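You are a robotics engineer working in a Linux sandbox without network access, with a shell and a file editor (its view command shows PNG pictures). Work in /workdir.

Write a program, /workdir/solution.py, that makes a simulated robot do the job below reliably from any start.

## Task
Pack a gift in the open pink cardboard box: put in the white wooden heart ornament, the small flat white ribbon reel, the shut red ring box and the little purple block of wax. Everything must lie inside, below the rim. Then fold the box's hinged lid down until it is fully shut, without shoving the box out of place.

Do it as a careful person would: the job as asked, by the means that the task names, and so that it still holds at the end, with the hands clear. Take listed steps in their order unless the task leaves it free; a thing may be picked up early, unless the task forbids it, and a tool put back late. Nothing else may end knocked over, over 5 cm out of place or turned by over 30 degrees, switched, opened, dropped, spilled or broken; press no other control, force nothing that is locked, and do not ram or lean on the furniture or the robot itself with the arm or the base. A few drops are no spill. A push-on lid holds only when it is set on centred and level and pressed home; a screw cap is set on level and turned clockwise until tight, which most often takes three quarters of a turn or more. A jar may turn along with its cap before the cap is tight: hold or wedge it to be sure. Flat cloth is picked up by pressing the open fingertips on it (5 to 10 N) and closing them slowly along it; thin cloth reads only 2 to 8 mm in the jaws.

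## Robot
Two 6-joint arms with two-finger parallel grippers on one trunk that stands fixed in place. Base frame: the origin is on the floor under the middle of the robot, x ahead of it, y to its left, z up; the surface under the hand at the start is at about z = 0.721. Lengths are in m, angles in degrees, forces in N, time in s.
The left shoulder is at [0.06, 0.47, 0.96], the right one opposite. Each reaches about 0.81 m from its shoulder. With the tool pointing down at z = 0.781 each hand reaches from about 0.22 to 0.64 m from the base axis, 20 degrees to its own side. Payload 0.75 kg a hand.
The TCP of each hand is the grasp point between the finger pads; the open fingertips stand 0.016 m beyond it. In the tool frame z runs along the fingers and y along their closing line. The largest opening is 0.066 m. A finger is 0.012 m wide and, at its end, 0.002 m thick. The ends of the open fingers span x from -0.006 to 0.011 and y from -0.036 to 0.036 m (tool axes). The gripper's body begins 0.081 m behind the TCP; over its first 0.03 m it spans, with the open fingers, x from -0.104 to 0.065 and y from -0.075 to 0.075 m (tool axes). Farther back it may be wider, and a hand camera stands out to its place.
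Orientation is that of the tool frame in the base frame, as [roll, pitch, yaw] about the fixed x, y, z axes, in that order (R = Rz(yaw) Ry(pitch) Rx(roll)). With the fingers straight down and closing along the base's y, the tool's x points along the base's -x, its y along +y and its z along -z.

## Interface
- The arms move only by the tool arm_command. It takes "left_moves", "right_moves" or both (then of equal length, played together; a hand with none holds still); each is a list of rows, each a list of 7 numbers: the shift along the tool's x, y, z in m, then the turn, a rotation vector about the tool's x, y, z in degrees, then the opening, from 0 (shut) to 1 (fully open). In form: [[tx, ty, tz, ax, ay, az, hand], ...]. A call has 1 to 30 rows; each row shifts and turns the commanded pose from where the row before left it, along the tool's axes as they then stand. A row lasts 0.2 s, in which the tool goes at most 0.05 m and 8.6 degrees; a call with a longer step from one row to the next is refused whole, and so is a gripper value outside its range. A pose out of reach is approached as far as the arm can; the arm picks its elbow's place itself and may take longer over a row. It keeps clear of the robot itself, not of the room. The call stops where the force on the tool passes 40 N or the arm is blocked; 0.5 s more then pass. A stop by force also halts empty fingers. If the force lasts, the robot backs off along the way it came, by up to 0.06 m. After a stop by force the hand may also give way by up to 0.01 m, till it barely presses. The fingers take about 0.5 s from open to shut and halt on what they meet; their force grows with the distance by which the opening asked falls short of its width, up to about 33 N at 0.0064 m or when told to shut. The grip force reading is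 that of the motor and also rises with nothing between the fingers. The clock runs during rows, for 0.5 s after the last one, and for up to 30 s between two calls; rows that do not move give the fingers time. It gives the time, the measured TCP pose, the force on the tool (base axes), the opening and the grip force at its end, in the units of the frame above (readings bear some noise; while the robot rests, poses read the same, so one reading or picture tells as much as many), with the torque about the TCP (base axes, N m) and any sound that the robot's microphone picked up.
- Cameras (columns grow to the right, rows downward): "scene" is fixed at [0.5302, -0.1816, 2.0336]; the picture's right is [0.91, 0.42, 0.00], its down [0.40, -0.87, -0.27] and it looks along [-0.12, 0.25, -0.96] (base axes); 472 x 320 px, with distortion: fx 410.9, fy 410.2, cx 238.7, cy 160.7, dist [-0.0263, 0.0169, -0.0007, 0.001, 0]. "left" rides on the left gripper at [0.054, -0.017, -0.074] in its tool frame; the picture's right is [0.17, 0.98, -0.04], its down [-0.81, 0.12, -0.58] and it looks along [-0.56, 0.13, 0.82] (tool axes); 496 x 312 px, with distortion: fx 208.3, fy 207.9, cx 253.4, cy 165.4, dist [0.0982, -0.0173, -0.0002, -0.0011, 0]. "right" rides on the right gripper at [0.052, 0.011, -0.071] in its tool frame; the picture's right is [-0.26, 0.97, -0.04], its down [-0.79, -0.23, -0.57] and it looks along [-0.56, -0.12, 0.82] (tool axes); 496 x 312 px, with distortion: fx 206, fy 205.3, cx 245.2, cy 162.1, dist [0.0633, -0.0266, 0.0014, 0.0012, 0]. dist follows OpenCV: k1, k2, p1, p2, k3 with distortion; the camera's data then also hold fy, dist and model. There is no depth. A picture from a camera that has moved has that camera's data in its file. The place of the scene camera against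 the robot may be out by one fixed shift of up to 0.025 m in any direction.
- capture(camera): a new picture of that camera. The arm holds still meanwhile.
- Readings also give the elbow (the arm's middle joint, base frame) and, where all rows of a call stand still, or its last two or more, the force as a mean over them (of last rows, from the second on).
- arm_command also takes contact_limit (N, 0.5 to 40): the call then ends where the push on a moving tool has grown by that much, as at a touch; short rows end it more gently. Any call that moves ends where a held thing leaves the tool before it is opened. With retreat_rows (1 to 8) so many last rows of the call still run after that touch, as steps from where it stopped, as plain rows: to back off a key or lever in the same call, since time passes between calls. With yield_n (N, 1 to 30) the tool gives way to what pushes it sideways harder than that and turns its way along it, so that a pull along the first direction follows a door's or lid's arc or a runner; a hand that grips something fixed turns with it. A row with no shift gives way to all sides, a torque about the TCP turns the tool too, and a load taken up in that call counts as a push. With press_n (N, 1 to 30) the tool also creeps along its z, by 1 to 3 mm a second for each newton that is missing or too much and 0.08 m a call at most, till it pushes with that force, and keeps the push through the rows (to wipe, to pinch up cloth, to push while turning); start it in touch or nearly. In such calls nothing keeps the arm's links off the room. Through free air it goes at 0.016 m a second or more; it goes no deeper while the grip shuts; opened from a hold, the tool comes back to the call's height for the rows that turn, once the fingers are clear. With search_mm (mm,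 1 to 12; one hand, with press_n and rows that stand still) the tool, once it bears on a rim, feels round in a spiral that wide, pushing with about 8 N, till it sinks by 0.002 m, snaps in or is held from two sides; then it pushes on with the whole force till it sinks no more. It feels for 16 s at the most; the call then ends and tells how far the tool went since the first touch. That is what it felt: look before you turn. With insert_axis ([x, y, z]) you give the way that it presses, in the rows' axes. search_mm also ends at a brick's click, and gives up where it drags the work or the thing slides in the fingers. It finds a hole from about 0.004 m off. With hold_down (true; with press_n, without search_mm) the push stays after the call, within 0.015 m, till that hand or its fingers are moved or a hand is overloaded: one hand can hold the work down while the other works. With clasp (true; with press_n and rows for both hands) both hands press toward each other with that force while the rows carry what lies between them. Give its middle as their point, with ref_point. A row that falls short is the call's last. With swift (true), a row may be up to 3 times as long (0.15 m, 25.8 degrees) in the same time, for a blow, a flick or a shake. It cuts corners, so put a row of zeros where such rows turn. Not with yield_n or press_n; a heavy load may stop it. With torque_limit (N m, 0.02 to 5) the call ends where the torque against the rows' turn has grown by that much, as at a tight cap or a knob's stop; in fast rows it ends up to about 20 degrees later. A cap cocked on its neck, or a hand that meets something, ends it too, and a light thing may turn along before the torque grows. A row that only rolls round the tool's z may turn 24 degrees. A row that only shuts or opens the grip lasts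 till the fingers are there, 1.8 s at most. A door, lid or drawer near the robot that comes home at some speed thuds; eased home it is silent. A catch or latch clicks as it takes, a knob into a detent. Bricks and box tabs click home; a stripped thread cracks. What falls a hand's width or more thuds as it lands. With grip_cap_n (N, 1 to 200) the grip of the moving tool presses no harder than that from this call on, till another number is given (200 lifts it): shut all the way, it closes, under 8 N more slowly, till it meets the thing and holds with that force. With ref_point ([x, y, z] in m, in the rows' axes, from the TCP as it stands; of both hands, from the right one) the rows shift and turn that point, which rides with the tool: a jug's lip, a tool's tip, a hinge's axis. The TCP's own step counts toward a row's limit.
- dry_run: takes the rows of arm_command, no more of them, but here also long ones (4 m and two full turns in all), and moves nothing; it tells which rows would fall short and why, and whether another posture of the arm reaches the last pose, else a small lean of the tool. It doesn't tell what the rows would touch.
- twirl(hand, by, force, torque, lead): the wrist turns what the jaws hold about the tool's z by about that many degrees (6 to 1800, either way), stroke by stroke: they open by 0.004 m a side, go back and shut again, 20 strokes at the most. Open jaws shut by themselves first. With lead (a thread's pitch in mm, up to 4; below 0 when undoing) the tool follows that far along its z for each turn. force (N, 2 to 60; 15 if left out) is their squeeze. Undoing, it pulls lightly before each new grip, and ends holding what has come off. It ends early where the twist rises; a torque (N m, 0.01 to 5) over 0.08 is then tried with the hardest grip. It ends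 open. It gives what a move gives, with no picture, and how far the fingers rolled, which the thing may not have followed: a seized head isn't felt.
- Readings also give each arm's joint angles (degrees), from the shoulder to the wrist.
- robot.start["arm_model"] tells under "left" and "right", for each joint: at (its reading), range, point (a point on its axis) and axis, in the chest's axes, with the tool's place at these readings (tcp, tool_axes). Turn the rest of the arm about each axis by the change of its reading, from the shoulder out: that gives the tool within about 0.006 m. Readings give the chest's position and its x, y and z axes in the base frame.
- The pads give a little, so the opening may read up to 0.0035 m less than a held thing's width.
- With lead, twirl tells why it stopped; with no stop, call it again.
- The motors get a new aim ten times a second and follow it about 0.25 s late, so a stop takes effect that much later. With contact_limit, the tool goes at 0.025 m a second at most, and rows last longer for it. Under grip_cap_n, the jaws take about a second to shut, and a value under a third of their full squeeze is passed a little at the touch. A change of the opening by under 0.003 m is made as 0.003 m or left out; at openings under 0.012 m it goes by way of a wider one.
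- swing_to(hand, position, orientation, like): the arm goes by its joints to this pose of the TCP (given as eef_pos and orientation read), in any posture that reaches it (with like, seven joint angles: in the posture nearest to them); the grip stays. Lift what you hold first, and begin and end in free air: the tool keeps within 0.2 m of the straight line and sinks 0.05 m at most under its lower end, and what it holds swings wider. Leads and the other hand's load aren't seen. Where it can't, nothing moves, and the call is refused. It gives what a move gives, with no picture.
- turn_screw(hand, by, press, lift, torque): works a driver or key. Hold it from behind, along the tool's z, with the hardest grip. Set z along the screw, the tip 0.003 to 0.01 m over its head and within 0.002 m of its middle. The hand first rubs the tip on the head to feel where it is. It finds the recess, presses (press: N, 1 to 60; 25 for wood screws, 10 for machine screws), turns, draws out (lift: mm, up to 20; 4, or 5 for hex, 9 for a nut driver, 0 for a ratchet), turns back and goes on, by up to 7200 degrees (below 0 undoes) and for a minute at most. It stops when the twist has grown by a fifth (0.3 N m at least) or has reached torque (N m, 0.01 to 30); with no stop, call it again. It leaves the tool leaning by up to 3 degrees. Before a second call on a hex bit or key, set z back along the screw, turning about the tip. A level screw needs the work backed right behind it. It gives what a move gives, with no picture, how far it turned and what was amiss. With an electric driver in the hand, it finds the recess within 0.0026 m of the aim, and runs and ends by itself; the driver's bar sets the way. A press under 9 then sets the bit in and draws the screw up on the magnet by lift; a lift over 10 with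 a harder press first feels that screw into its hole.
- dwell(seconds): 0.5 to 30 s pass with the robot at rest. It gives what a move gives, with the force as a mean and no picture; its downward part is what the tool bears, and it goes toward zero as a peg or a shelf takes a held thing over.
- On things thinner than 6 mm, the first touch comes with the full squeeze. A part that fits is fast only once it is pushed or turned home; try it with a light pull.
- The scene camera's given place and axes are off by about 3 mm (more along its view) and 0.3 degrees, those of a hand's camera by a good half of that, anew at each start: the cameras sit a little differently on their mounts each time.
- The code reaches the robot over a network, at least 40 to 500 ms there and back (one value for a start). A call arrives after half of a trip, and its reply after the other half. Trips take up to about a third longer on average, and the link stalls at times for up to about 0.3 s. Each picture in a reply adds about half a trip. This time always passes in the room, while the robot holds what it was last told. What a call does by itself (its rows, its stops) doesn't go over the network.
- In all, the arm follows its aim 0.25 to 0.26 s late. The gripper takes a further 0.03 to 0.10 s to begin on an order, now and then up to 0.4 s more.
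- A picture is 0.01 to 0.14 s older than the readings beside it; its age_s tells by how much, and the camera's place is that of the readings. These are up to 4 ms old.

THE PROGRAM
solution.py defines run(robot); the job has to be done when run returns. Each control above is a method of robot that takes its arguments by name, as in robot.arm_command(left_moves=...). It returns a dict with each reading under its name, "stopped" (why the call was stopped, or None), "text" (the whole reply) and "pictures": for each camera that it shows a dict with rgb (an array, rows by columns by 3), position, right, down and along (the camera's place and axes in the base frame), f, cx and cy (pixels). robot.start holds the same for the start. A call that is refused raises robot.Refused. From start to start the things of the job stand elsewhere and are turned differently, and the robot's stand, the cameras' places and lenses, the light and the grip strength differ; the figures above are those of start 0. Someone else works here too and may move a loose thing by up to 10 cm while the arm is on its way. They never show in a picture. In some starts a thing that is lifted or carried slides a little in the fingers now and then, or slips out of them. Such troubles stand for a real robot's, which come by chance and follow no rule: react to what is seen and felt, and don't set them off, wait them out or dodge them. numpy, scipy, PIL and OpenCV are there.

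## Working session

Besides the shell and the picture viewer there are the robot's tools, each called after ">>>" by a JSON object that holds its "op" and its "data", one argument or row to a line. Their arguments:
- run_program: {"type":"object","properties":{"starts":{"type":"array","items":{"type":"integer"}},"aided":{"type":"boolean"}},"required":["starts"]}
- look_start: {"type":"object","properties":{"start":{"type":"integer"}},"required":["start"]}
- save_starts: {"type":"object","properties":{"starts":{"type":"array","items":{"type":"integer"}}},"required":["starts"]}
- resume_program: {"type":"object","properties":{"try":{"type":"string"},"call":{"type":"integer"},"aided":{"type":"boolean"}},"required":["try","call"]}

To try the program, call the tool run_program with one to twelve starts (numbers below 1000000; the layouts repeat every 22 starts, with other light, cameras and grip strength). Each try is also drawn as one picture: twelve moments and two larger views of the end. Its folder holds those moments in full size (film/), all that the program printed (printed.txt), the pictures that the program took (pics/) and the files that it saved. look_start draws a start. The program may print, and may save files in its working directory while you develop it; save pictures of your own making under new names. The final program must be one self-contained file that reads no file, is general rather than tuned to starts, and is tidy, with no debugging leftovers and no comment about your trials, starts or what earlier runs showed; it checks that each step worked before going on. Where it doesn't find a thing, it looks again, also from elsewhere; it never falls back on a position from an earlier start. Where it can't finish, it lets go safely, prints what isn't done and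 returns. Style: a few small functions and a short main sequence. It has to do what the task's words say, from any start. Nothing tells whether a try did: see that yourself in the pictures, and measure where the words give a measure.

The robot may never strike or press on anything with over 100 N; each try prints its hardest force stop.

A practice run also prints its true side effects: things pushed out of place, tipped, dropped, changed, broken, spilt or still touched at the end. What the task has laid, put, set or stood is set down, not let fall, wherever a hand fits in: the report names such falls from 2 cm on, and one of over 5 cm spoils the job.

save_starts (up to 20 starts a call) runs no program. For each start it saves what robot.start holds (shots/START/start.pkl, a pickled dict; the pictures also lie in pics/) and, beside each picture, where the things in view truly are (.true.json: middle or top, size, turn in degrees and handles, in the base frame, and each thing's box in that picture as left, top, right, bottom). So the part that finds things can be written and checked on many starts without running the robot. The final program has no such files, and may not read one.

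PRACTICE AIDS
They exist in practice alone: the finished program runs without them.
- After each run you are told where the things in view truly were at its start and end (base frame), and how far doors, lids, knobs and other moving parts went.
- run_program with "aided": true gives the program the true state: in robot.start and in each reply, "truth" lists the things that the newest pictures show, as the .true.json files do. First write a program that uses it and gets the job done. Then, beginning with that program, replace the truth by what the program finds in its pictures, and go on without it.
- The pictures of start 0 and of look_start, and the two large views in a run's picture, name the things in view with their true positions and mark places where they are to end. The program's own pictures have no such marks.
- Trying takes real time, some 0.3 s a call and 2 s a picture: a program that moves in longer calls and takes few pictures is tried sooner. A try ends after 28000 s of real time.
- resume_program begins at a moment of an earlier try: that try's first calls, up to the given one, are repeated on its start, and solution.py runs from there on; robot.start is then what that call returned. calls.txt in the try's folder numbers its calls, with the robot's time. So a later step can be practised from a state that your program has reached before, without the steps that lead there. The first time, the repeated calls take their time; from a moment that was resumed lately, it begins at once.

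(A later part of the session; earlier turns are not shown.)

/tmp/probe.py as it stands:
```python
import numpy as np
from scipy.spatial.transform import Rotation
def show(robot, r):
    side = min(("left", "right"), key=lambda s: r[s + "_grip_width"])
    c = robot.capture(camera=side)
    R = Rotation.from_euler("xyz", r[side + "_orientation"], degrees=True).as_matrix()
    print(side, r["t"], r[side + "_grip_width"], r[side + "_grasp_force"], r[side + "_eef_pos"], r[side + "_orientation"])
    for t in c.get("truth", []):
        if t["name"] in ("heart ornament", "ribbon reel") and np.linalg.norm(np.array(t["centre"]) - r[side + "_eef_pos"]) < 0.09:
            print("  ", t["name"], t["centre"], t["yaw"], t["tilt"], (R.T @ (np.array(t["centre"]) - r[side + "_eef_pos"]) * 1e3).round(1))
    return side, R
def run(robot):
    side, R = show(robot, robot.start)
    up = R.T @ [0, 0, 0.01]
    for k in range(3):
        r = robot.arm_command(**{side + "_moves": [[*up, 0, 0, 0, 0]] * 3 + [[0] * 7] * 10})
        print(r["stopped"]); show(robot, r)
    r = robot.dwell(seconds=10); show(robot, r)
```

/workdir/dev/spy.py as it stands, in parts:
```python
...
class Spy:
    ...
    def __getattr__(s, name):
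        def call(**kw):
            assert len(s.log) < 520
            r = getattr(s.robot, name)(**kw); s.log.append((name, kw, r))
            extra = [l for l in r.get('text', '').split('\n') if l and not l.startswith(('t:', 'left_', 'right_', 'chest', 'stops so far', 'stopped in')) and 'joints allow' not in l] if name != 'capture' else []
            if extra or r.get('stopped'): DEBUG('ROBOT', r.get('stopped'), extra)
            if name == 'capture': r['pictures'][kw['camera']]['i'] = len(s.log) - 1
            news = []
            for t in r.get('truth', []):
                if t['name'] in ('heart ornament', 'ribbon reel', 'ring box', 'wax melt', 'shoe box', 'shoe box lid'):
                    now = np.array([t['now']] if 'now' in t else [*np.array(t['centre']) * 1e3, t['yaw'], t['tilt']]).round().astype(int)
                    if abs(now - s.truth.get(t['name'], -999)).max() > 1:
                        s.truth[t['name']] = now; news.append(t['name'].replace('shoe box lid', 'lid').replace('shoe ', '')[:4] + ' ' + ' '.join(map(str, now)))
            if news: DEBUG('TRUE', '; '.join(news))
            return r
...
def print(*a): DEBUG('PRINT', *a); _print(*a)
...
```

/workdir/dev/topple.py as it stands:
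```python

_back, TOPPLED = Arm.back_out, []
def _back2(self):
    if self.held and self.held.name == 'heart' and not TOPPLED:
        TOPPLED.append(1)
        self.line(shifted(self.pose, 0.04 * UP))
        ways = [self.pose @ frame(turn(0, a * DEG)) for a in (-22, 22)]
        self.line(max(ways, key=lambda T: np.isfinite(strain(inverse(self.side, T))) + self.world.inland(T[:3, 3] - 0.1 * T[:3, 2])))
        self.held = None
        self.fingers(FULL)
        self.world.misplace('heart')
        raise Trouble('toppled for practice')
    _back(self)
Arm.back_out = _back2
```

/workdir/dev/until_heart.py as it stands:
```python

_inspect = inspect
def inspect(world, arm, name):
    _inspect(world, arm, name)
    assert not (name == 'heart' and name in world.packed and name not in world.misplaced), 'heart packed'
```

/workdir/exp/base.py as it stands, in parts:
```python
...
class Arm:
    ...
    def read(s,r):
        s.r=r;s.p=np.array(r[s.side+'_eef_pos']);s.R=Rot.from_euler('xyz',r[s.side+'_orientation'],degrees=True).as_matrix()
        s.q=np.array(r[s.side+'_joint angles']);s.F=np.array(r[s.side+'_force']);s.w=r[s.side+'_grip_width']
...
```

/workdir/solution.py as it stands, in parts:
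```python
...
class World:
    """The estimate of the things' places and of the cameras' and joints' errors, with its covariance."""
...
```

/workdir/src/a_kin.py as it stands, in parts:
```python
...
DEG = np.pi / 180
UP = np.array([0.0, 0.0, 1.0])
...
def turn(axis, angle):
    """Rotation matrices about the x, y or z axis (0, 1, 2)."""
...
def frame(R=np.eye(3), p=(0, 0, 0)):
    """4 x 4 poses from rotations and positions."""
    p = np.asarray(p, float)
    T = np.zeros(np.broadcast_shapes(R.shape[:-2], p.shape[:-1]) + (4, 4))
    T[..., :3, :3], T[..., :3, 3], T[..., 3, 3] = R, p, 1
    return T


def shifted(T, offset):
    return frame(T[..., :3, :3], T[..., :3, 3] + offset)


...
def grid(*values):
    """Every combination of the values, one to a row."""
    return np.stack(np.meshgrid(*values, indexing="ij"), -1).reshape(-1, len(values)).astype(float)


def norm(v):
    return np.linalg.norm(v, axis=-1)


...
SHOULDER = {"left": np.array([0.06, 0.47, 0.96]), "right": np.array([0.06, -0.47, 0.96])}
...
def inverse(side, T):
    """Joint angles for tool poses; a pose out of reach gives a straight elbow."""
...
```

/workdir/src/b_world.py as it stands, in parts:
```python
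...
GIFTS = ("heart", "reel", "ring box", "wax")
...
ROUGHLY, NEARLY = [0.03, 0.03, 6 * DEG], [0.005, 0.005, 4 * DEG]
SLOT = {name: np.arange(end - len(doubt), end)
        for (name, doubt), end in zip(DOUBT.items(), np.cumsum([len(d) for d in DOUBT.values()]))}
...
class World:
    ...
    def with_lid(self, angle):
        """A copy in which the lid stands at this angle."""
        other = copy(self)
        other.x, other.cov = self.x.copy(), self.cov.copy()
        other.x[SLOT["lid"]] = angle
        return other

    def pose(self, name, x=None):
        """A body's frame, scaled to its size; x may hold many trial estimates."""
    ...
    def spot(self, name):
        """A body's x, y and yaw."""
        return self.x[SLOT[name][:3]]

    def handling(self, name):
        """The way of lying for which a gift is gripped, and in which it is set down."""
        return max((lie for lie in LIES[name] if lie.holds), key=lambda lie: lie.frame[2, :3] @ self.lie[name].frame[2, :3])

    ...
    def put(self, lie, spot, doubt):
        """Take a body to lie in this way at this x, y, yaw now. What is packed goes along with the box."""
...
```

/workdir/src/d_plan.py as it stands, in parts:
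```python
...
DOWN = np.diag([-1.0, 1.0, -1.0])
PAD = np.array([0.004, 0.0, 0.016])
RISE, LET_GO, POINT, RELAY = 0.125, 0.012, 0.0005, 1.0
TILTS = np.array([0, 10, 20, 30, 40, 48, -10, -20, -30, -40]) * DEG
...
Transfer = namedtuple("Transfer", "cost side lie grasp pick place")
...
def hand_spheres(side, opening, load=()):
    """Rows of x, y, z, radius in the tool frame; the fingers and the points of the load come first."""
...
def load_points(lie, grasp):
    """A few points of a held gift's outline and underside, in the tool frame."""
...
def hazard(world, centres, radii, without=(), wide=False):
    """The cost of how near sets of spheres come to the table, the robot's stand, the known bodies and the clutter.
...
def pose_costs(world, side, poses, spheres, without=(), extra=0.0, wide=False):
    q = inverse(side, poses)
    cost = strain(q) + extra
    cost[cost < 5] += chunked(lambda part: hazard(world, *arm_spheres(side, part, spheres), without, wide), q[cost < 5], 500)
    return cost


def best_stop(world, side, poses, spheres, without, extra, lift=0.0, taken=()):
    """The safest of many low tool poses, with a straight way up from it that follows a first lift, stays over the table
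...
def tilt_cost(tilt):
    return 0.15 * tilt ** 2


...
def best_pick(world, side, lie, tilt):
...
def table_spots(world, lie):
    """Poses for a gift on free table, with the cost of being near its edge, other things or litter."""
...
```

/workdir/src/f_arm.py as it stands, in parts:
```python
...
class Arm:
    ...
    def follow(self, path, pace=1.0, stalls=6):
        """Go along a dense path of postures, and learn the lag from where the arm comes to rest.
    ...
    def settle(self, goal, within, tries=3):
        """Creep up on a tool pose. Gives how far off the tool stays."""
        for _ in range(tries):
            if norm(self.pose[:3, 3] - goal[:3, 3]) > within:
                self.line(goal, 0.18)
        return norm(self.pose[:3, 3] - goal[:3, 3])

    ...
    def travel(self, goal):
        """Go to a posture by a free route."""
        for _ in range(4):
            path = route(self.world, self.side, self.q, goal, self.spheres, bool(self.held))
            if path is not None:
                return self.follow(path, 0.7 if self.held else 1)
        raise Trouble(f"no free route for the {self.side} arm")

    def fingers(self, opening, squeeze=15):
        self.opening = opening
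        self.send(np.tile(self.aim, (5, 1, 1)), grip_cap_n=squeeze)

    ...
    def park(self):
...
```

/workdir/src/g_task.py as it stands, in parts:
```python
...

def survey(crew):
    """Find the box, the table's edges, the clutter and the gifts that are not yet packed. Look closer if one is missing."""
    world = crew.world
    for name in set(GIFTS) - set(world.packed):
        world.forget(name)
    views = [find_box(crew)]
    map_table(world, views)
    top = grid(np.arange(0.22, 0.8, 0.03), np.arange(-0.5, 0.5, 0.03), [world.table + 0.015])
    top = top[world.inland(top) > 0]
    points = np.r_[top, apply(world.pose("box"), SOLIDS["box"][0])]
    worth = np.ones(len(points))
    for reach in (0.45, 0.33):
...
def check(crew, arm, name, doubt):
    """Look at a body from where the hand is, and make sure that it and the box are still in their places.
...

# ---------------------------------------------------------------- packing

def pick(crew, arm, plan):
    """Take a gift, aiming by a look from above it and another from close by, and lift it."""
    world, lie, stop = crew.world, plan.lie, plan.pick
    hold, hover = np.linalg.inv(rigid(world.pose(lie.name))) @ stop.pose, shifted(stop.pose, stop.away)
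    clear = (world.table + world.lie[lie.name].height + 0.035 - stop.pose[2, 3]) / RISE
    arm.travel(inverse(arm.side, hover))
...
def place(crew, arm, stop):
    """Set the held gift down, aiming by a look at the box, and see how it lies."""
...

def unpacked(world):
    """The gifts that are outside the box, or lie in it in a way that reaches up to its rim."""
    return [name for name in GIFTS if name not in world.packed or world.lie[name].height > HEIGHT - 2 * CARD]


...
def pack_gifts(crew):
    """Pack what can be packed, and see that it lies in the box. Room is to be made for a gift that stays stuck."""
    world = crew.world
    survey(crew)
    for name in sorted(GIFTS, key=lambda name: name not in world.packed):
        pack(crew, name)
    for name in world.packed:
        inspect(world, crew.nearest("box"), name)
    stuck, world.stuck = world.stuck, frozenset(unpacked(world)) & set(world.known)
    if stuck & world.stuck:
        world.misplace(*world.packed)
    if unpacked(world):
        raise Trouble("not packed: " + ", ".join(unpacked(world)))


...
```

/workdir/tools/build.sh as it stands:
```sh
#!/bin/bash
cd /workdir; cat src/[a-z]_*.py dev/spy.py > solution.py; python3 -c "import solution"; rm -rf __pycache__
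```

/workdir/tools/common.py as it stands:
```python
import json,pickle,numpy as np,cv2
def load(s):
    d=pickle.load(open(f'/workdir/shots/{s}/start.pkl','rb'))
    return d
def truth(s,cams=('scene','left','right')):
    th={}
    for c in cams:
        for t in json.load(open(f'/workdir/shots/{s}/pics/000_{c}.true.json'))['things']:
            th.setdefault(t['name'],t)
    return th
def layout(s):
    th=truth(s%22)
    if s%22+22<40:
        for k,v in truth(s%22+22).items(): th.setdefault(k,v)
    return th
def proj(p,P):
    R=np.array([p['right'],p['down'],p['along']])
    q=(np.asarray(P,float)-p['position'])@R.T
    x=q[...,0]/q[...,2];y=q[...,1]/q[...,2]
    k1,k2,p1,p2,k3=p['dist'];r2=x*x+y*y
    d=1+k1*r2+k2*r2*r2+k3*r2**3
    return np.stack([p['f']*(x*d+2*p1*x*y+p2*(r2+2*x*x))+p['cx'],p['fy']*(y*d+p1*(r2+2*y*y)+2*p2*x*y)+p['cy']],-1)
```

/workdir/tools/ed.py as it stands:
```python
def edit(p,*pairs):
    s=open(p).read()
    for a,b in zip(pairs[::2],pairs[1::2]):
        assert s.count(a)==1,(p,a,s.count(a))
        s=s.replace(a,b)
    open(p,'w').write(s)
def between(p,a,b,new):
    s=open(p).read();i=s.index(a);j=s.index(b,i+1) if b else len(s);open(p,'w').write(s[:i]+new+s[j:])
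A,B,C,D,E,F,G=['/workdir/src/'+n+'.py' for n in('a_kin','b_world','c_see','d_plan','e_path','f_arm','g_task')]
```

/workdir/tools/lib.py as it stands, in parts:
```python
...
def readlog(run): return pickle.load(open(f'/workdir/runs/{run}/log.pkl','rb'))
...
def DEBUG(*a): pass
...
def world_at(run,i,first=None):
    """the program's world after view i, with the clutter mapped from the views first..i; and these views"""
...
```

View /workdir/view/a.png

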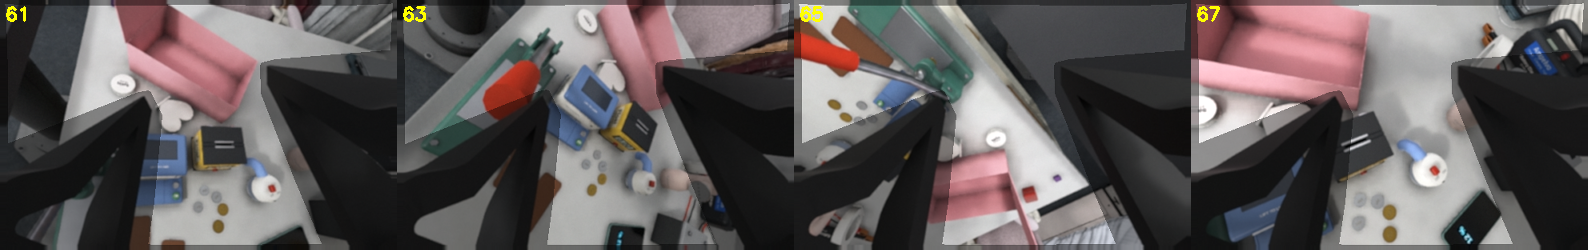

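```bash
cd /workdir && export OMP_NUM_THREADS=1; python3 - <<'E'
exec(open('tools/ed.py').read())
s=open(D).read().rstrip('\n')+'''


def pick_cost(world, name):
    return min(best_pick(world, side, world.handling(name), tilt)[0].cost for side in SHOULDER for tilt in TILTS)


def drag_ways(world, name):
    """Straight ways along which a gift could slide to free table, each with the cost of that and of gripping it there."""
    lie, moved = world.lie[name], world.with_lid(world.lid)
    spots, extra = (part[::24] for part in table_spots(world, lie))
    shifts = (spots[:, :3, 3] - lie.frame[:3, 3] - world.spot(name)) * (1, 1, 0)
    ways, outline = np.linspace(shifts / 6, shifts, 11, axis=1), load_points(lie, np.linalg.inv(world.pose(name)))
    cost = extra + 3 * norm(shifts) + hazard(world, outline + ways[:, :, None], np.full(len(outline), POINT), [name]).max(1)
    for i in np.argsort(cost)[:60]:
        moved.x[SLOT[name][:3]] = world.spot(name) + shifts[i]
        yield ways[i], cost[i] + pick_cost(moved, name)


def plan_drag(world, name):
    """How to slide a gift, under the shut fingertips, to where it can be gripped, or None if there is no safe way."""
    tilt, heading = grid(TILTS, np.arange(24) * 15 * DEG).T
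    R, lie, plans = turn(2, heading) @ turn(1, -tilt) @ DOWN, world.lie[name], []
    poses = frame(R, np.r_[world.spot(name)[:2], world.table + lie.height] - R @ PAD)
    for way, cost in drag_ways(world, name):
        for side in SHOULDER:
            spheres = hand_spheres(side, 0)
            extra = pose_costs(world, side, shifted(poses[:, None], way[::2]), spheres, [name], cost).max(1)
            start = best_stop(world, side, poses, spheres, [name], extra + tilt_cost(tilt))
            if start.cost < 5:
                end = best_stop(world, side, shifted(start.pose, way[-1:]), spheres, [name], start.cost)
                plans += [Transfer(end.cost, side, lie, None, start, end)] * int(end.cost < 5)
    return min(plans, key=lambda plan: plan.cost, default=None)


'''
open(D,'w').write(s)
edit(G, '''def unpacked(world):''', '''def drag(crew, name):
    """Slide a low gift out of a place where it cannot be gripped, and see how it lies."""
    world = crew.world
    plan = world.lie[name].height < 0.04 and pick_cost(world, name) > 4 and plan_drag(world, name)
    if not plan:
        return
    arm, start, end = crew.arm(plan.side), plan.pick, plan.place
    shift = (end.pose - start.pose)[:3, 3]
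    DEBUG("drag", name, plan.side, plan.cost, shift, np.arccos(-start.pose[2, 2]) / DEG)
    arm.travel(inverse(arm.side, shifted(start.pose, start.away)))
    check(crew, arm, name, [0.004, 0.004, 3 * DEG])
    arm.fingers(0)
    arm.exit, arm.upset = shifted(start.pose, start.away), True
    arm.settle(shifted(start.pose, 0.1 * start.away), 0.002)
    way = np.r_[np.linspace(0.1 * start.away, -BEAR * UP, 20), np.linspace(0, shift, 60) - BEAR * UP]
    arm.follow(np.r_[[arm.q], inverse(arm.side, shifted(start.pose, way))], 0.2)
    DEBUG("dragged", (arm.pose - end.pose)[:3, 3] * 1e3, arm.reply[arm.side + "_force"])
    world.put(plan.lie, world.spot(name) + shift, NEARLY)
    arm.exit = shifted(end.pose, end.away)
    arm.park()
    inspect(world, arm, name)


def unpacked(world):''',
'''    survey(crew)
    for name in sorted(GIFTS''', '''    survey(crew)
    for name in world.stuck & set(world.known) - set(world.packed):
        drag(crew, name)
    for name in sorted(GIFTS''',
"    if stuck & world.stuck:\n", "    if any(pick_cost(world, name) < 4 for name in stuck & world.stuck):\n",
'''# ---------------------------------------------------------------- packing

''', '''# ---------------------------------------------------------------- packing

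# How far below a gift's top the fingertips are sent in order to bear on it.
BEAR = 0.008


''')
E
cat > /tmp/t76.py <<'E'
exec(open('/workdir/tools/lib.py').read())
w,vs=world_at('040_start338',204,187)
print(w.known,w.packed,w.spot('heart'),pick_cost(w,'heart'))
t=time.time();p=plan_drag(w,'heart');print(time.time()-t,p and (p.cost,p.side,(p.place.pose-p.pick.pose)[:3,3],p.pick.pose[:3,2]))
E
python3 /tmp/t76.py; sed 's/^        ok+=c<4/        if c>=4 and plan_drag(w,"heart"): c=3\n        ok+=c<4/' /tmp/t61.py > /tmp/t77.py; time timeout 550 python3 /tmp/t77.py 1 | sed 's/np.int64//g; s/[()]//g'
```

```text
['1'] [12, 5, 9, 12, 12, 12, 5, 12, 12, 12, 12, 11, 12, 12, 12, 12, 9, 12, 12, 12, 12, 12] 0.9204545454545454
1:0.73/13 1:0.74/40 1:0.74/14 1:0.73/49 1:0.76/69 1:0.74/38 1:0.77/23 2:0.66/81 2:0.66/24 2:0.71/156 6:0.74/66 6:0.68/15 6:0.73/58 6:0.78/115 6:0.82/172 6:0.70/51 6:0.71/111 11:0.63/55 16:0.72/54 16:0.68/143 16:0.72/167Traceback (most recent call last):
  File "/tmp/t76.py", line 2, in <module>
    w,vs=world_at('040_start338',204,187)
         ~~~~~~~~^^^^^^^^^^^^^^^^^^^^^^^^
  File "<string>", line 81, in world_at
TypeError: 'int' object is not subscriptable

real	2m18.119s
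user	2m16.897s
sys	0m0.847s
```

```bash
cd /workdir && export OMP_NUM_THREADS=1; sed -n 80,88p tools/lib.py | cut -c1-200; sed -i 's/204,187)/204,(187,204))/' /tmp/t76.py; /usr/bin/time -v python3 /tmp/t76.py 2>&1 | grep -v "^\s" ; python3 /tmp/t76.py; sed -n 46,52p runs/040_start338/calls.txt | tr '\n' ' '; sed -n 184,189p runs/040_start338/calls.txt | tr '\n' ' '
```

```text
    if first is not None:
        vs=[v for v in logviews(run) if first[0]<=v.i<=first[1] and v.i in seen]
        for v in vs: v.fitted=v.pose(restore(seen[v.i][2]).x);observe(copy(restore(seen[vs[-1].i][2])),v)
        w0=restore(seen[min(k for k in seen if k>first[1])][1]);map_table(w0,vs);map_clutter(w0,vs);w.room=w0.room;w.litter=w0.litter;w.corner=w0.corner
    return w,vs
bash: line 455: /usr/bin/time: No such file or directory
['box', 'lid', 'reel', 'wax', 'ring box'] ['reel', 'wax', 'ring box'] [ 0.48 -0.17  5.52] inf
5.1570940017700195 (np.float64(0.9811350285312888), 'right', array([-0.08,  0.01,  0.  ]), array([ 0.,  0., -1.]))
46 133.7 s arm_command 47 136.7 s arm_command 48 140.8 s arm_command 49 141.0 s capture 50 146.6 s arm_command 51 146.7 s capture 52 153.9 s arm_command 184 470.7 s arm_command 185 470.8 s capture 186 475.8 s arm_command 187 475.9 s capture 188 482.0 s arm_command 189 482.2 s capture 
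```

```bash
cd /workdir && export OMP_NUM_THREADS=1; cat > dev/stuck.py <<'E'

_winit = World.__init__
def _winit2(s):
    _winit(s); s.stuck = frozenset({'heart'})
World.__init__ = _winit2
E
bash tools/build.sh; cat dev/until_heart.py dev/stuck.py >> solution.py; sed -i 's/assert len(s.log) < 520/assert len(s.log) < 160/' solution.py
```

```text
(no output)
```

>>> {"op": "resume_program", "data": {
  "try": "040_start338",
  "call": 48,
  "aided": true
}}

```text
start 338: the program ran to its end; ended at 428 s after 99 calls; force stops 0; side effects: none; picture: runs/041_start338/film.png
truly, at the start (base frame, m): heart ornament middle [0.432, -0.192, 0.766], turned -16.0 degrees; shoe box middle [0.536, -0.042, 0.773], turned 60.0 degrees; ribbon reel middle [0.356, -0.101, 0.732], turned 167.0 degrees; ring box middle [0.427, 0.174, 0.735], turned -22.0 degrees; wax melt middle [0.313, 0.181, 0.732], turned 85.0 degrees; shoe box lid middle [0.388, 0.042, 0.971], turned to 99.0 degrees (shut 0.0, open 105.0); punch lever middle [0.318, -0.399, 0.923], turned to -0.0 degrees (shut 0.0, open 35.0); leather punch press middle [0.318, -0.388, 0.786], turned 0.0 degrees; label printer lid middle [0.444, -0.291, 0.795], turned to -0.0 degrees (shut 0.0, open 105.0); leather tab middle [0.407, -0.461, 0.727], turned 0.0 degrees
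truly, at the end (base frame, m): heart ornament middle [0.475, -0.032, 0.739], turned 137.0 degrees; shoe box middle [0.537, -0.04, 0.773], turned 61.0 degrees; ribbon reel middle [0.356, -0.101, 0.732], turned 167.0 degrees; ring box middle [0.427, 0.174, 0.735], turned -22.0 degrees; wax melt middle [0.313, 0.181, 0.732], turned 85.0 degrees; shoe box lid middle [0.388, 0.043, 0.971], turned to 99.0 degrees (shut 0.0, open 105.0); label printer lid middle [0.444, -0.291, 0.795], turned to -0.0 degrees (shut 0.0, open 105.0); counting money box lid middle [0.579, -0.274, 0.809], turned to -0.0 degrees (shut 0.0, open 105.0); counting money box middle [0.579, -0.274, 0.765], turned 1.0 degrees; ring box lid middle [0.427, 0.174, 0.756], turned to -0.0 degrees (shut 0.0, open 105.0); label printer middle [0.443, -0.318, 0.756], turned 0.0 degrees; punch ram middle [0.318, -0.351, 0.813], slid to -0.0 (shut 0.0, open 0.016); punch lever middle [0.318, -0.399, 0.923], turned to -0.0 degrees (shut 0.0, open 35.0); leather punch press middle [0.318, -0.388, 0.786], turned 0.0 degrees; coin middle [0.585, -0.381, 0.726], turned 46.0 degrees; coin middle [0.537, -0.4, 0.726], turned 7.0 degrees
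truly, parts that move: shoe box lid turns from 0 (shut) to 105 (open) degrees: 99 at the start, 99 to 99 on the way, 99 at the end; punch lever turns from 0 (shut) to 35 (open) degrees: -0 at the start, -0 to -0 on the way, -0 at the end; label printer lid turns from 0 (shut) to 105 (open) degrees: -0 at the start, -0 to -0 on the way, -0 at the end; ring box lid turns from 0 (shut) to 105 (open) degrees: -0 at the start, -0 to -0 on the way, -0 at the end; counting money box lid turns from 0 (shut) to 105 (open) degrees: -0 at the start, -0 to -0 on the way, -0 at the end; label printer power button slides from 0 (shut) to 3 (open) mm: -0 at the start, -0 to -0 on the way, -0 at the end; label printer print button slides from 0 (shut) to 3 (open) mm: -0 at the start, -0 to -0 on the way, -0 at the end; bobble remover power slides from 0 (shut) to 14 (open) mm: -0 at the start, -0 to -0 on the way, -0 at the end
Trouble: the heart is not where it was
^^^^^^^^^^
AssertionError: heart packed
```

```bash
cd /workdir && grep -v "guess\|route\|locate wax\|locate ring\|locate reel\|lid is at\|see \|lower" runs/041_start338/notes.txt | cut -c1-130 | head -40
```

```text
[1] TRUE hear 481 -173 735 -136 91; box 537 -40 773 61 0; ribb 356 -101 732 167 0; ring 427 174 735 -22 0; wax  313 181 732 85 0; 
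[32] locate heart [ 0.48 -0.17  5.47] [0.5, 20.5, 1.1, 1.7, 5.6]
[32] drag heart right 1.11 [-0.06 -0.01  0.  ] 0
[39] TRUE hear 426 -181 735 -134 91
[39] dragged [ 5.86  2.64 -0.57] [15.0, 9.5, -2.1]
[45] plan heart right 0.241 0.129 20
[51] strayed? heart [  -0.7    14.04 -313.9 ] 1.56 -1.48
[51] PRINT Trouble: the heart is not where it was
[71] locate heart [ 0.43 -0.17  5.52] [0.7, 12.6, 0.7, 0.3, 5.6]
[71] plan heart right 0.221 0.172 20
[80] at grip [0.9  0.63 0.79]
[81] grip heart 0.049 26.7
[82] TRUE hear 422 -181 862 -137 91
[84] TRUE hear 473 -36 871 137 91
[87] TRUE hear 473 -34 860 137 91
[88] TRUE hear 474 -33 872 137 92
[89] TRUE hear 474 -34 870 137 92
[90] TRUE hear 472 -34 754 137 91
[91] TRUE hear 474 -34 747 137 91
[92] TRUE hear 475 -32 741 137 92
[92] at place [1.59 1.4  3.25] 0.049
[93] TRUE hear 475 -32 739 137 91
[96] PRINT ^^^^^^^^^^
AssertionError: heart packed

[96] cpu 161
```

```bash
cd /workdir && export OMP_NUM_THREADS=1; cat > tools/topple.sh <<'X'
#!/bin/bash
cd /workdir; bash tools/build.sh; cat dev/until_heart.py dev/topple.py >> solution.py; cat >> solution.py <<'E'
_run2 = run
def run(robot):
    _run2(robot)
    raise SystemExit("practice build only")
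E
sed -i 's/assert len(s.log) < 520/assert len(s.log) < 380/' solution.py
python3 -c "import solution"; rm -rf __pycache__
X
bash tools/topple.sh
```

```text
(no output)
```

>>> {"op": "run_program", "data": {
  "starts": [331,332,336,339,341,346],
  "aided": true
}}

```text
start 331: the program crashed; ended at 1164 s after 379 calls; force stops 1, the hardest at 40 N; side effects: wood heart on the floor; picture: runs/042_start331/film.png
truly, at the start (base frame, m): heart ornament middle [0.675, -0.159, 0.761], turned -116.0 degrees; shoe box middle [0.651, 0.133, 0.767], turned 152.0 degrees; ribbon reel middle [0.609, -0.132, 0.727], turned 39.0 degrees; ring box middle [0.472, -0.031, 0.73], turned -174.0 degrees; wax melt middle [0.433, 0.155, 0.727], turned -154.0 degrees; shoe box lid middle [0.564, -0.031, 0.962], turned to 105.0 degrees (shut 0.0, open 105.0)
truly, at the end (base frame, m): heart ornament middle [0.581, -0.253, 0.01], turned -126.0 degrees; shoe box middle [0.653, 0.132, 0.767], turned 152.0 degrees; ribbon reel middle [0.666, 0.099, 0.731], turned 3.0 degrees; ring box middle [0.709, 0.184, 0.734], turned 75.0 degrees; wax melt middle [0.639, 0.154, 0.731], turned 167.0 degrees; shoe box lid middle [0.565, -0.031, 0.962], turned to 105.0 degrees (shut 0.0, open 105.0)
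truly, parts that move: shoe box lid turns from 0 (shut) to 105 (open) degrees: 105 at the start, 105 to 105 on the way, 105 at the end; ring box lid turns from 0 (shut) to 105 (open) degrees: -0 at the start, -0 to -0 on the way, -0 at the end; punch lever turns from 0 (shut) to 35 (open) degrees: -0 at the start, -0 to -0 on the way, -0 at the end; punch ram slides from 0 (shut) to 16 (open) mm: -0 at the start, -0 to -0 on the way, -0 at the end; label printer lid turns from 0 (shut) to 105 (open) degrees: -0 at the start, -0 to -0 on the way, -0 at the end; counting money box lid turns from 0 (shut) to 105 (open) degrees: -0 at the start, -0 to -0 on the way, -0 at the end; label printer print button slides from 0 (shut) to 3 (open) mm: -0 at the start, -0 to -0 on the way, -0 at the end; left armrest turns from 0 (shut) to 90 (open) degrees: -0 at the start, -0 to -0 on the way, -0 at the end
Trouble: toppled for practice
Trouble: not packed: heart
Trouble: not packed: heart
Trouble: not packed: heart
        ^^^^^^^^^^^^^^^^
AssertionError

practice build only

start 332: the program crashed; ended at 1139 s after 379 calls; force stops 0; side effects: wood heart on the floor; picture: runs/042_start332/film.png
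truly, at the start (base frame, m): heart ornament middle [0.637, -0.179, 0.767], turned -173.0 degrees; shoe box middle [0.578, 0.15, 0.773], turned 160.0 degrees; ribbon reel middle [0.529, -0.142, 0.732], turned 165.0 degrees; ring box middle [0.461, -0.027, 0.735], turned -93.0 degrees; wax melt middle [0.407, 0.019, 0.732], turned 145.0 degrees; shoe box lid middle [0.516, -0.025, 0.967], turned to 105.0 degrees (shut 0.0, open 105.0)
truly, at the end (base frame, m): shoe box middle [0.579, 0.147, 0.773], turned 160.0 degrees; ribbon reel middle [0.584, 0.158, 0.736], turned -60.0 degrees; ring box middle [0.601, 0.087, 0.739], turned -170.0 degrees; wax melt middle [0.602, 0.217, 0.736], turned 131.0 degrees; shoe box lid middle [0.517, -0.028, 0.967], turned to 105.0 degrees (shut 0.0, open 105.0); ring box lid middle [0.601, 0.087, 0.761], turned to -0.0 degrees (shut 0.0, open 105.0)
truly, parts that move: shoe box lid turns from 0 (shut) to 105 (open) degrees: 105 at the start, 105 to 105 on the way, 105 at the end; ring box lid turns from 0 (shut) to 105 (open) degrees: -0 at the start, -0 to -0 on the way, -0 at the end; punch lever turns from 0 (shut) to 35 (open) degrees: -0 at the start, -0 to -0 on the way, -0 at the end; punch ram slides from 0 (shut) to 16 (open) mm: -0 at the start, -0 to -0 on the way, -0 at the end; label printer lid turns from 0 (shut) to 105 (open) degrees: -0 at the start, -0 to -0 on the way, -0 at the end; counting money box lid turns from 0 (shut) to 105 (open) degrees: -0 at the start, -0 to -0 on the way, -0 at the end; label printer print button slides from 0 (shut) to 3 (open) mm: -0 at the start, -0 to -0 on the way, -0 at the end; label printer power button slides from 0 (shut) to 3 (open) mm: -0 at the start, -0 to -0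 on the way, -0 at the end
Trouble: toppled for practice
Trouble: the heart slipped out of the fingers
Trouble: not packed: heart
Trouble: not packed: heart
Trouble: not packed: heart
        ^^^^^^^^^^^^^^^^
AssertionError

practice build only

start 336: the program crashed; ended at 1101 s after 379 calls; force stops 0; side effects: heart ornament was let fall 3 cm into its place; picture: runs/042_start336/film.png
truly, at the start (base frame, m): heart ornament middle [0.696, -0.197, 0.768], turned -151.0 degrees; shoe box middle [0.606, 0.147, 0.774], turned 164.0 degrees; ribbon reel middle [0.41, 0.03, 0.734], turned 61.0 degrees; ring box middle [0.434, -0.058, 0.737], turned 177.0 degrees; wax melt middle [0.592, -0.168, 0.734], turned 46.0 degrees; shoe box lid middle [0.56, -0.013, 0.973], turned to 97.7 degrees (shut 0.0, open 105.0)
truly, at the end (base frame, m): heart ornament middle [0.698, -0.164, 0.737], turned -170.0 degrees; shoe box middle [0.606, 0.147, 0.774], turned 164.0 degrees; ribbon reel middle [0.628, 0.128, 0.738], turned 79.0 degrees; wax melt middle [0.583, 0.202, 0.738], turned -1.0 degrees; shoe box lid middle [0.56, -0.013, 0.973], turned to 97.7 degrees (shut 0.0, open 105.0); ring box lid middle [0.617, 0.054, 0.762], turned to -0.0 degrees (shut 0.0, open 105.0); label printer lid middle [0.806, -0.215, 0.796], turned to -0.0 degrees (shut 0.0, open 105.0); label printer middle [0.824, -0.234, 0.758], turned 43.0 degrees; leather punch press middle [0.782, -0.372, 0.787], turned 43.0 degrees; punch lever middle [0.789, -0.38, 0.924], turned to -0.0 degrees (shut 0.0, open 35.0); counting money box lid middle [0.898, -0.101, 0.811], turned to -0.0 degrees (shut 0.0, open 105.0); counting money box middle [0.898, -0.101, 0.767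], turned 65.0 degrees; label printer print button middle [0.89, -0.246, 0.748], slid to -0.0 (shut 0.0, open 0.003); coin middle [0.934, -0.208, 0.728], turned 19.0 degrees
truly, parts that move: shoe box lid turns from 0 (shut) to 105 (open) degrees: 97.7 at the start, 97.7 to 97.7 on the way, 97.7 at the end; left armrest turns from 0 (shut) to 90 (open) degrees: -0 at the start, -0 to -0 on the way, -0 at the end; ring box lid turns from 0 (shut) to 105 (open) degrees: -0 at the start, -0 to -0 on the way, -0 at the end; punch lever turns from 0 (shut) to 35 (open) degrees: -0 at the start, -0 to -0 on the way, -0 at the end; punch ram slides from 0 (shut) to 16 (open) mm: -0 at the start, -0 to -0 on the way, -0 at the end; label printer lid turns from 0 (shut) to 105 (open) degrees: -0 at the start, -0 to -0 on the way, -0 at the end; counting money box lid turns from 0 (shut) to 105 (open) degrees: -0 at the start, -0 to -0 on the way, -0 at the end; label printer print button slides from 0 (shut) to 3 (open) mm: -0 at the start, -0 to -0 on the way, -0 at the end
Trouble: toppled for practice
Trouble: not packed: heart
Trouble: the heart is not where it was set down
Trouble: the heart is not where it was set down
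Trouble: the heart is not where it was set down
Trouble: the heart is not where it was set down
        ^^^^^^^^^^^^^^^^
AssertionError

practice build only

start 339: the program crashed; ended at 254 s after 92 calls; force stops 0; side effects: none; picture: runs/042_start339/film.png
truly, at the start (base frame, m): heart ornament middle [0.466, -0.068, 0.762], turned -173.0 degrees; shoe box middle [0.643, 0.187, 0.768], turned -31.0 degrees; ribbon reel middle [0.304, 0.055, 0.727], turned 147.0 degrees; ring box middle [0.308, 0.196, 0.73], turned 87.0 degrees; wax melt middle [0.312, 0.265, 0.727], turned -37.0 degrees; shoe box lid middle [0.732, 0.338, 0.965], turned to 101.4 degrees (shut 0.0, open 105.0); punch lever middle [0.326, -0.272, 0.918], turned to -0.0 degrees (shut 0.0, open 35.0); punch ram middle [0.329, -0.223, 0.809], slid to -0.0 (shut 0.0, open 0.016); ring box lid middle [0.308, 0.196, 0.752], turned to -0.0 degrees (shut 0.0, open 105.0)
truly, at the end (base frame, m): heart ornament middle [0.703, 0.232, 0.735], turned -77.0 degrees; shoe box middle [0.643, 0.187, 0.768], turned -31.0 degrees; ribbon reel middle [0.304, 0.055, 0.727], turned 147.0 degrees; ring box middle [0.308, 0.196, 0.73], turned 87.0 degrees; wax melt middle [0.312, 0.265, 0.727], turned -37.0 degrees; shoe box lid middle [0.732, 0.338, 0.965], turned to 101.4 degrees (shut 0.0, open 105.0); ring box lid middle [0.308, 0.196, 0.752], turned to -0.0 degrees (shut 0.0, open 105.0); punch lever middle [0.326, -0.272, 0.918], turned to -0.0 degrees (shut 0.0, open 35.0); counting money box lid middle [0.608, -0.151, 0.805], turned to -0.0 degrees (shut 0.0, open 105.0); counting money box middle [0.608, -0.151, 0.76], turned -8.0 degrees; letter ornament middle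 [0.912, -0.06, 0.786], turned -1.0 degrees; bobble remover middle [0.733, -0.164, 0.755], turned -40.0 degrees; left armrest middle [0.674, 0.556, 0.625], turned to -0.0 degrees (shut 0.0, open 90.0); label printer lid middle [0.469, -0.185, 0.79], turned to -0.0 degrees (shut 0.0, open 105.0)
truly, parts that move: shoe box lid turns from 0 (shut) to 105 (open) degrees: 101.4 at the start, 101.4 to 101.4 on the way, 101.4 at the end; punch lever turns from 0 (shut) to 35 (open) degrees: -0 at the start, -0 to -0 on the way, -0 at the end; punch ram slides from 0 (shut) to 16 (open) mm: -0 at the start, -0 to -0 on the way, -0 at the end; ring box lid turns from 0 (shut) to 105 (open) degrees: -0 at the start, -0 to -0 on the way, -0 at the end; label printer lid turns from 0 (shut) to 105 (open) degrees: -0 at the start, -0 to -0 on the way, -0 at the end; counting money box lid turns from 0 (shut) to 105 (open) degrees: -0 at the start, -0 to -0 on the way, -0 at the end; counting money box clear button slides from 0 (shut) to 3 (open) mm: -0 at the start, -0 to -0 on the way, -0 at the end; bobble remover power slides from 0 (shut) to 14 (open) mm: -0 at the start, -0 to -0 on the way, -0 at the end
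Trouble: toppled for practice
^^^^^^^^^^
AssertionError: heart packed

practice build only

start 341: the program crashed; ended at 392 s after 121 calls; force stops 0; side effects: none; picture: runs/042_start341/film.png
truly, at the start (base frame, m): heart ornament middle [0.639, -0.206, 0.768], turned -41.0 degrees; shoe box middle [0.624, 0.09, 0.774], turned 160.0 degrees; ribbon reel middle [0.413, 0.056, 0.734], turned 47.0 degrees; ring box middle [0.448, -0.078, 0.737], turned 116.0 degrees; wax melt middle [0.577, -0.227, 0.734], turned -178.0 degrees; shoe box lid middle [0.561, -0.077, 0.971], turned to 102.4 degrees (shut 0.0, open 105.0)
truly, at the end (base frame, m): heart ornament middle [0.613, 0.173, 0.741], turned -101.0 degrees; shoe box middle [0.623, 0.091, 0.774], turned 160.0 degrees; ribbon reel middle [0.413, 0.056, 0.734], turned 47.0 degrees; wax melt middle [0.571, -0.23, 0.734], turned 175.0 degrees; shoe box lid middle [0.561, -0.077, 0.971], turned to 102.4 degrees (shut 0.0, open 105.0); ring box lid middle [0.448, -0.078, 0.758], turned to -0.0 degrees (shut 0.0, open 105.0); left armrest middle [0.375, 0.406, 0.631], turned to -0.0 degrees (shut 0.0, open 90.0); counting money box lid middle [0.899, -0.116, 0.811], turned to -0.0 degrees (shut 0.0, open 105.0)
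truly, parts that move: shoe box lid turns from 0 (shut) to 105 (open) degrees: 102.4 at the start, 102.4 to 102.4 on the way, 102.4 at the end; ring box lid turns from 0 (shut) to 105 (open) degrees: -0 at the start, -0 to -0 on the way, -0 at the end; punch lever turns from 0 (shut) to 35 (open) degrees: -0 at the start, -0 to -0 on the way, -0 at the end; punch ram slides from 0 (shut) to 16 (open) mm: -0 at the start, -0 to -0 on the way, -0 at the end; label printer lid turns from 0 (shut) to 105 (open) degrees: -0 at the start, -0 to -0 on the way, -0 at the end; counting money box lid turns from 0 (shut) to 105 (open) degrees: -0 at the start, -0 to -0 on the way, -0 at the end; label printer print button slides from 0 (shut) to 3 (open) mm: -0 at the start, -0 to -0 on the way, -0 at the end; left armrest turns from 0 (shut) to 90 (open) degrees: -0 at the start, -0 to -0 on the way, -0 at the end
Trouble: toppled for practice
^^^^^^^^^^
AssertionError: heart packed

practice build only

start 346: the program crashed; ended at 264 s after 92 calls; force stops 0; side effects: none; picture: runs/042_start346/film.png
truly, at the start (base frame, m): heart ornament middle [0.639, -0.25, 0.758], turned -106.0 degrees; shoe box middle [0.531, 0.068, 0.765], turned -44.0 degrees; ribbon reel middle [0.617, -0.102, 0.724], turned -141.0 degrees; ring box middle [0.441, -0.133, 0.727], turned -73.0 degrees; wax melt middle [0.372, -0.044, 0.724], turned -70.0 degrees; shoe box lid middle [0.66, 0.201, 0.959], turned to 105.0 degrees (shut 0.0, open 105.0)
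truly, at the end (base frame, m): heart ornament middle [0.488, 0.007, 0.731], turned -58.0 degrees; shoe box middle [0.531, 0.068, 0.765], turned -44.0 degrees; ribbon reel middle [0.617, -0.102, 0.724], turned -141.0 degrees; ring box middle [0.441, -0.133, 0.727], turned -73.0 degrees; shoe box lid middle [0.66, 0.201, 0.959], turned to 105.0 degrees (shut 0.0, open 105.0); ring box lid middle [0.441, -0.133, 0.748], turned to -0.0 degrees (shut 0.0, open 105.0)
truly, parts that move: shoe box lid turns from 0 (shut) to 105 (open) degrees: 105 at the start, 105 to 105 on the way, 105 at the end; ring box lid turns from 0 (shut) to 105 (open) degrees: -0 at the start, -0 to -0 on the way, -0 at the end; punch lever turns from 0 (shut) to 35 (open) degrees: -0 at the start, -0 to -0 on the way, -0 at the end; label printer lid turns from 0 (shut) to 105 (open) degrees: -0 at the start, -0 to -0 on the way, -0 at the end; punch ram slides from 0 (shut) to 16 (open) mm: -0 at the start, -0 to -0 on the way, -0 at the end; counting money box lid turns from 0 (shut) to 105 (open) degrees: -0 at the start, -0 to -0 on the way, -0 at the end; left armrest turns from 0 (shut) to 90 (open) degrees: -0 at the start, -0 to -0 on the way, -0 at the end; label printer power button slides from 0 (shut) to 3 (open) mm: -0 at the start, -0 to -0 on the way, -0 at the end
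Trouble: toppled for practice
^^^^^^^^^^
AssertionError: heart packed

practice build only
```

```bash
cd /workdir && cp /tmp/final_v2.py solution.py; for s in 331 332 336; do echo == $s; grep -E "locate heart|TRUE.*hear|PRINT|ROBOT|plan heart|drag|grip heart|at grip" runs/042_start$s/notes.txt | cut -c1-110 | sed -n "5,$([ $s = 331 ] && echo 14 || echo 30)p"; done
```

```text
== 331
[43] TRUE hear 679 -161 763 -116 11
[43] grip heart 0.0172 20.7
[44] TRUE hear 678 -162 799 -116 10
[45] TRUE hear 648 -167 797 -102 5
[46] ROBOT None ['heard: thud']
[46] TRUE hear 581 -253 10 -126 91
[46] PRINT Trouble: toppled for practice
[47] ROBOT stopped in row 5 (right hand): the force on the tool passed its limit at 40 N (the readings are fro
[71] locate heart [ 0.84 -0.4   2.17] [0.7, -0.4, 1.0, 1.1, 0.1]
[89] locate heart [ 0.84 -0.4   2.18] [0.5, -1.1, 0.8, 0.8, -1.5]
== 332
[42] grip heart 0.0169 32.8
[43] TRUE hear 634 -180 789 -174 0
[44] TRUE hear 636 -186 793 176 19
[45] ROBOT None ['heard: thud']
[45] TRUE hear 651 -137 735 159 91
[45] PRINT Trouble: toppled for practice
[65] locate heart [ 0.65 -0.14  1.22] [1.0, 15.4, 0.3, 0.2, 6.0]
[65] plan heart right 2.63 0.253 30
[77] at grip [1.41 2.97 4.83]
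[78] grip heart 0.049 33.3
[79] TRUE hear 650 -147 843 158 92
[81] ROBOT stopped in row 5 (right hand): the held thing left the tool; the commanded pose is now the measured
[81] TRUE hear 101 -466 59 -145 82; ribb 524 -141 732 166 0
[81] PRINT Trouble: the heart slipped out of the fingers
[82] TRUE hear -93 -619 15 43 91
[103] locate heart [0.26 0.11 2.29] [1.4, -0.0, 1.8, 1.8, 0.6]
[123] locate heart [ 0.52 -0.17  0.65] [0.6, -0.6, 0.6, 0.4, 1.0]
[123] locate heart None [-6.5, 0.0, -6.3, -4.5, 0.0]
[133] at grip [ 0.98 -0.52 -0.34]
[160] at grip [-0.06  0.44  0.53]
[186] at grip [-0.01 -0.59  1.31]
[220] at grip [ 0.4  -0.66 -0.5 ]
[252] PRINT Trouble: not packed: heart
[271] locate heart [ 0.8  -0.55  2.29] [1.5, 0.0, 1.9, 1.9, 0.8]
[291] locate heart [0.84 0.63 0.78] [1.1, -0.2, 0.7, 0.6, -0.0]
[291] locate heart None [-5.5, 0.0, -7.5, -6.7, 0.0]
== 336
[41] TRUE hear 697 -199 770 -152 12
[41] grip heart 0.017 32.5
[42] TRUE hear 692 -199 797 -152 11
[43] TRUE hear 695 -203 801 -166 27
[44] TRUE hear 698 -195 769 -174 29
[44] PRINT Trouble: toppled for practice
[45] TRUE hear 698 -164 737 -170 91
[65] locate heart [ 0.7  -0.17  1.74] [0.5, 19.0, 0.2, 0.0, 3.4]
[77] at grip [ 0.44 -0.86  0.11]
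[103] at grip [ 0.74 -0.58  0.79]
[135] at grip [ 0.16 -0.58 -0.43]
[164] at grip [-0.07 -0.59 -0.74]
[197] PRINT Trouble: not packed: heart
[217] locate heart [ 0.7  -0.17  1.76] [0.5, 15.5, 0.4, 0.7, 4.2]
[217] drag heart right 1.29 [-0.14  0.05  0.  ] 48
[226] dragged [ 1.57  0.38 -8.32] [12.7, 11.2, -10.8]
[236] locate heart [ 0.57 -0.2   2.81] [-0.2, -1.5, -0.6, 0.3, -0.9]
[236] PRINT Trouble: the heart is not where it was set down
[255] locate heart [ 0.7  -0.17  1.75] [0.3, 16.3, 0.6, 0.6, 3.7]
[255] drag heart right 1.27 [-0.14  0.05  0.  ] 48
[261] dragged [ -0.01  -0.11 -11.14] [9.6, 8.7, -10.9]
[271] locate heart [ 0.51 -0.19  2.34] [0.3, -0.4, 0.8, 0.0, -0.3]
[271] PRINT Trouble: the heart is not where it was set down
[291] locate heart [ 0.69 -0.17  1.75] [0.2, 18.0, 0.2, 0.3, 3.4]
[291] drag heart right 1.25 [-0.13  0.07  0.  ] 48
[298] dragged [ -1.59   2.04 -10.25] [12.5, 13.6, -11.0]
```

```bash
cd /workdir && export OMP_NUM_THREADS=1; awk -F'[][]' '($2>=66 && $2<=81)' runs/042_start332/notes.txt | cut -c1-100; python3 - <<'E'
exec(open('/workdir/tools/lib.py').read())
log=readlog('042_start332')
for i in range(72,82):
    n,kw,r=log[i]
    if n!='capture': print(i,r['t'],r['right_eef_pos'],r['right_orientation'],r['right_grip_width'],r['right_force'])
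E
cp /tmp/probe.py solution.py
```

```text
[68] see r box:0.59 ring:0.61 hear:0.78 fing:0.70 lid 105.0
[71] see r box:0.66 reel:0.67 hear:0.56 fing:0.75 lid 105.0
[77] at grip [1.41 2.97 4.83]
[78] grip heart 0.049 33.3
[79] TRUE hear 650 -147 843 158 92
[80] route 0.583 0.583 0.0658
[81] ROBOT stopped in row 5 (right hand): the held thing left the tool; the commanded pose is now th
[81] TRUE hear 101 -466 59 -145 82; ribb 524 -141 732 166 0
[81] PRINT Trouble: the heart slipped out of the fingers
[81] route 0.0176 0.0176 1.75e-10
72 231.1 [0.634, -0.1673, 0.765] [-177.6, 29.1, -112.2] 0.0659 [-26.2, -10.1, 5.4]
73 233.9 [0.63, -0.1687, 0.7635] [-178.0, 28.3, -111.6] 0.0659 [9.1, 3.8, -8.1]
74 236.3 [0.6323, -0.1663, 0.7652] [-178.3, 29.1, -112.4] 0.0659 [-18.2, -6.5, 5.9]
75 238.4 [0.6332, -0.1653, 0.7519] [-177.1, 29.3, -110.7] 0.0659 [-6.8, -1.6, 7.1]
76 240.1 [0.6334, -0.1646, 0.7499] [-176.9, 29.1, -110.5] 0.0659 [-1.3, 1.7, 8.9]
77 241.8 [0.6332, -0.1649, 0.7495] [-176.7, 28.9, -110.2] 0.0659 [2.0, 4.4, 10.5]
78 243.6 [0.6332, -0.1649, 0.7495] [-176.8, 28.9, -110.2] 0.049 [-4.5, 1.3, 10.4]
79 247.1 [0.6338, -0.176, 0.8579] [179.8, 27.8, -114.5] 0.049 [-1.2, 0.8, -9.0]
81 250.4 [0.5877, -0.1718, 0.9482] [177.3, 29.1, -121.7] 0.0 [-12.8, -5.8, -4.7]
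```

>>> {"op": "resume_program", "data": {
  "try": "042_start332",
  "call": 79,
  "aided": true
}}

```text
start 332: the program ran to its end; ended at 268 s after 9 calls; force stops 0; side effects: wood heart was dropped, not set down; heart ornament was let fall 12 cm into its place; picture: runs/043_start332/film.png
truly, at the start (base frame, m): heart ornament middle [0.637, -0.179, 0.767], turned -173.0 degrees; shoe box middle [0.578, 0.15, 0.773], turned 160.0 degrees; ribbon reel middle [0.529, -0.142, 0.732], turned 165.0 degrees; ring box middle [0.461, -0.027, 0.735], turned -93.0 degrees; wax melt middle [0.407, 0.019, 0.732], turned 145.0 degrees; shoe box lid middle [0.516, -0.025, 0.967], turned to 105.0 degrees (shut 0.0, open 105.0)
truly, at the end (base frame, m): heart ornament middle [0.535, -0.044, 0.735], turned -55.0 degrees; shoe box middle [0.578, 0.15, 0.773], turned 160.0 degrees; ribbon reel middle [0.525, -0.144, 0.732], turned 165.0 degrees; ring box middle [0.447, -0.028, 0.735], turned -106.0 degrees; wax melt middle [0.407, 0.019, 0.732], turned 145.0 degrees; shoe box lid middle [0.516, -0.025, 0.967], turned to 105.0 degrees (shut 0.0, open 105.0); punch lever middle [0.738, -0.358, 0.923], turned to -0.0 degrees (shut 0.0, open 35.0); label printer lid middle [0.765, -0.193, 0.795], turned to -0.0 degrees (shut 0.0, open 105.0); label printer middle [0.782, -0.214, 0.756], turned 40.0 degrees; leather punch press middle [0.73, -0.349, 0.786], turned 40.0 degrees; counting money box lid middle [0.859, -0.101, 0.81], turned to -0.0 degrees (shut 0.0, open 105.0); label printer print button middle [0.847, -0.229, 0.747], slid to -0.0 (shut 0.0, open 0.003); counting money box middle [0.859, -0.101, 0.765], turned 40.0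 degrees; ring box lid middle [0.447, -0.028, 0.757], turned to -0.0 degrees (shut 0.0, open 105.0); coin middle [0.888, -0.196, 0.727], turned -137.0 degrees; leather tab middle [0.847, -0.347, 0.727], turned 40.0 degrees
truly, parts that move: shoe box lid turns from 0 (shut) to 105 (open) degrees: 105 at the start, 105 to 105 on the way, 105 at the end; ring box lid turns from 0 (shut) to 105 (open) degrees: -0 at the start, -0 to -0 on the way, -0 at the end; punch lever turns from 0 (shut) to 35 (open) degrees: -0 at the start, -0 to -0 on the way, -0 at the end; punch ram slides from 0 (shut) to 16 (open) mm: -0 at the start, -0 to -0 on the way, -0 at the end; label printer lid turns from 0 (shut) to 105 (open) degrees: -0 at the start, -0 to -0 on the way, -0 at the end; counting money box lid turns from 0 (shut) to 105 (open) degrees: -0 at the start, -0 to -0 on the way, -0 at the end; label printer print button slides from 0 (shut) to 3 (open) mm: -0 at the start, -0 to -0 on the way, -0 at the end
right 247.1 0.049 32.4 [0.6338, -0.1762, 0.8578] [179.8, 27.8, -114.5]
   heart ornament [0.65, -0.147, 0.843] 158.0 92 [-22.5  -2.7  28.6]
stopped in row 5 (right hand): the held thing left the tool; the commanded pose is now the measured one
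right 249.2 0.0 22.2 [0.6354, -0.1769, 0.8943] [-179.8, 28.2, -114.5]
None
right 252.8 0.0 22.2 [0.6331, -0.1778, 0.916] [179.5, 27.6, -114.7]
None
right 256.3 0.0 22.2 [0.6345, -0.1773, 0.9587] [-179.5, 28.5, -114.2]
right 267.2 0.0 22.2 [0.6346, -0.1772, 0.9587] [-179.5, 28.5, -114.2]
```

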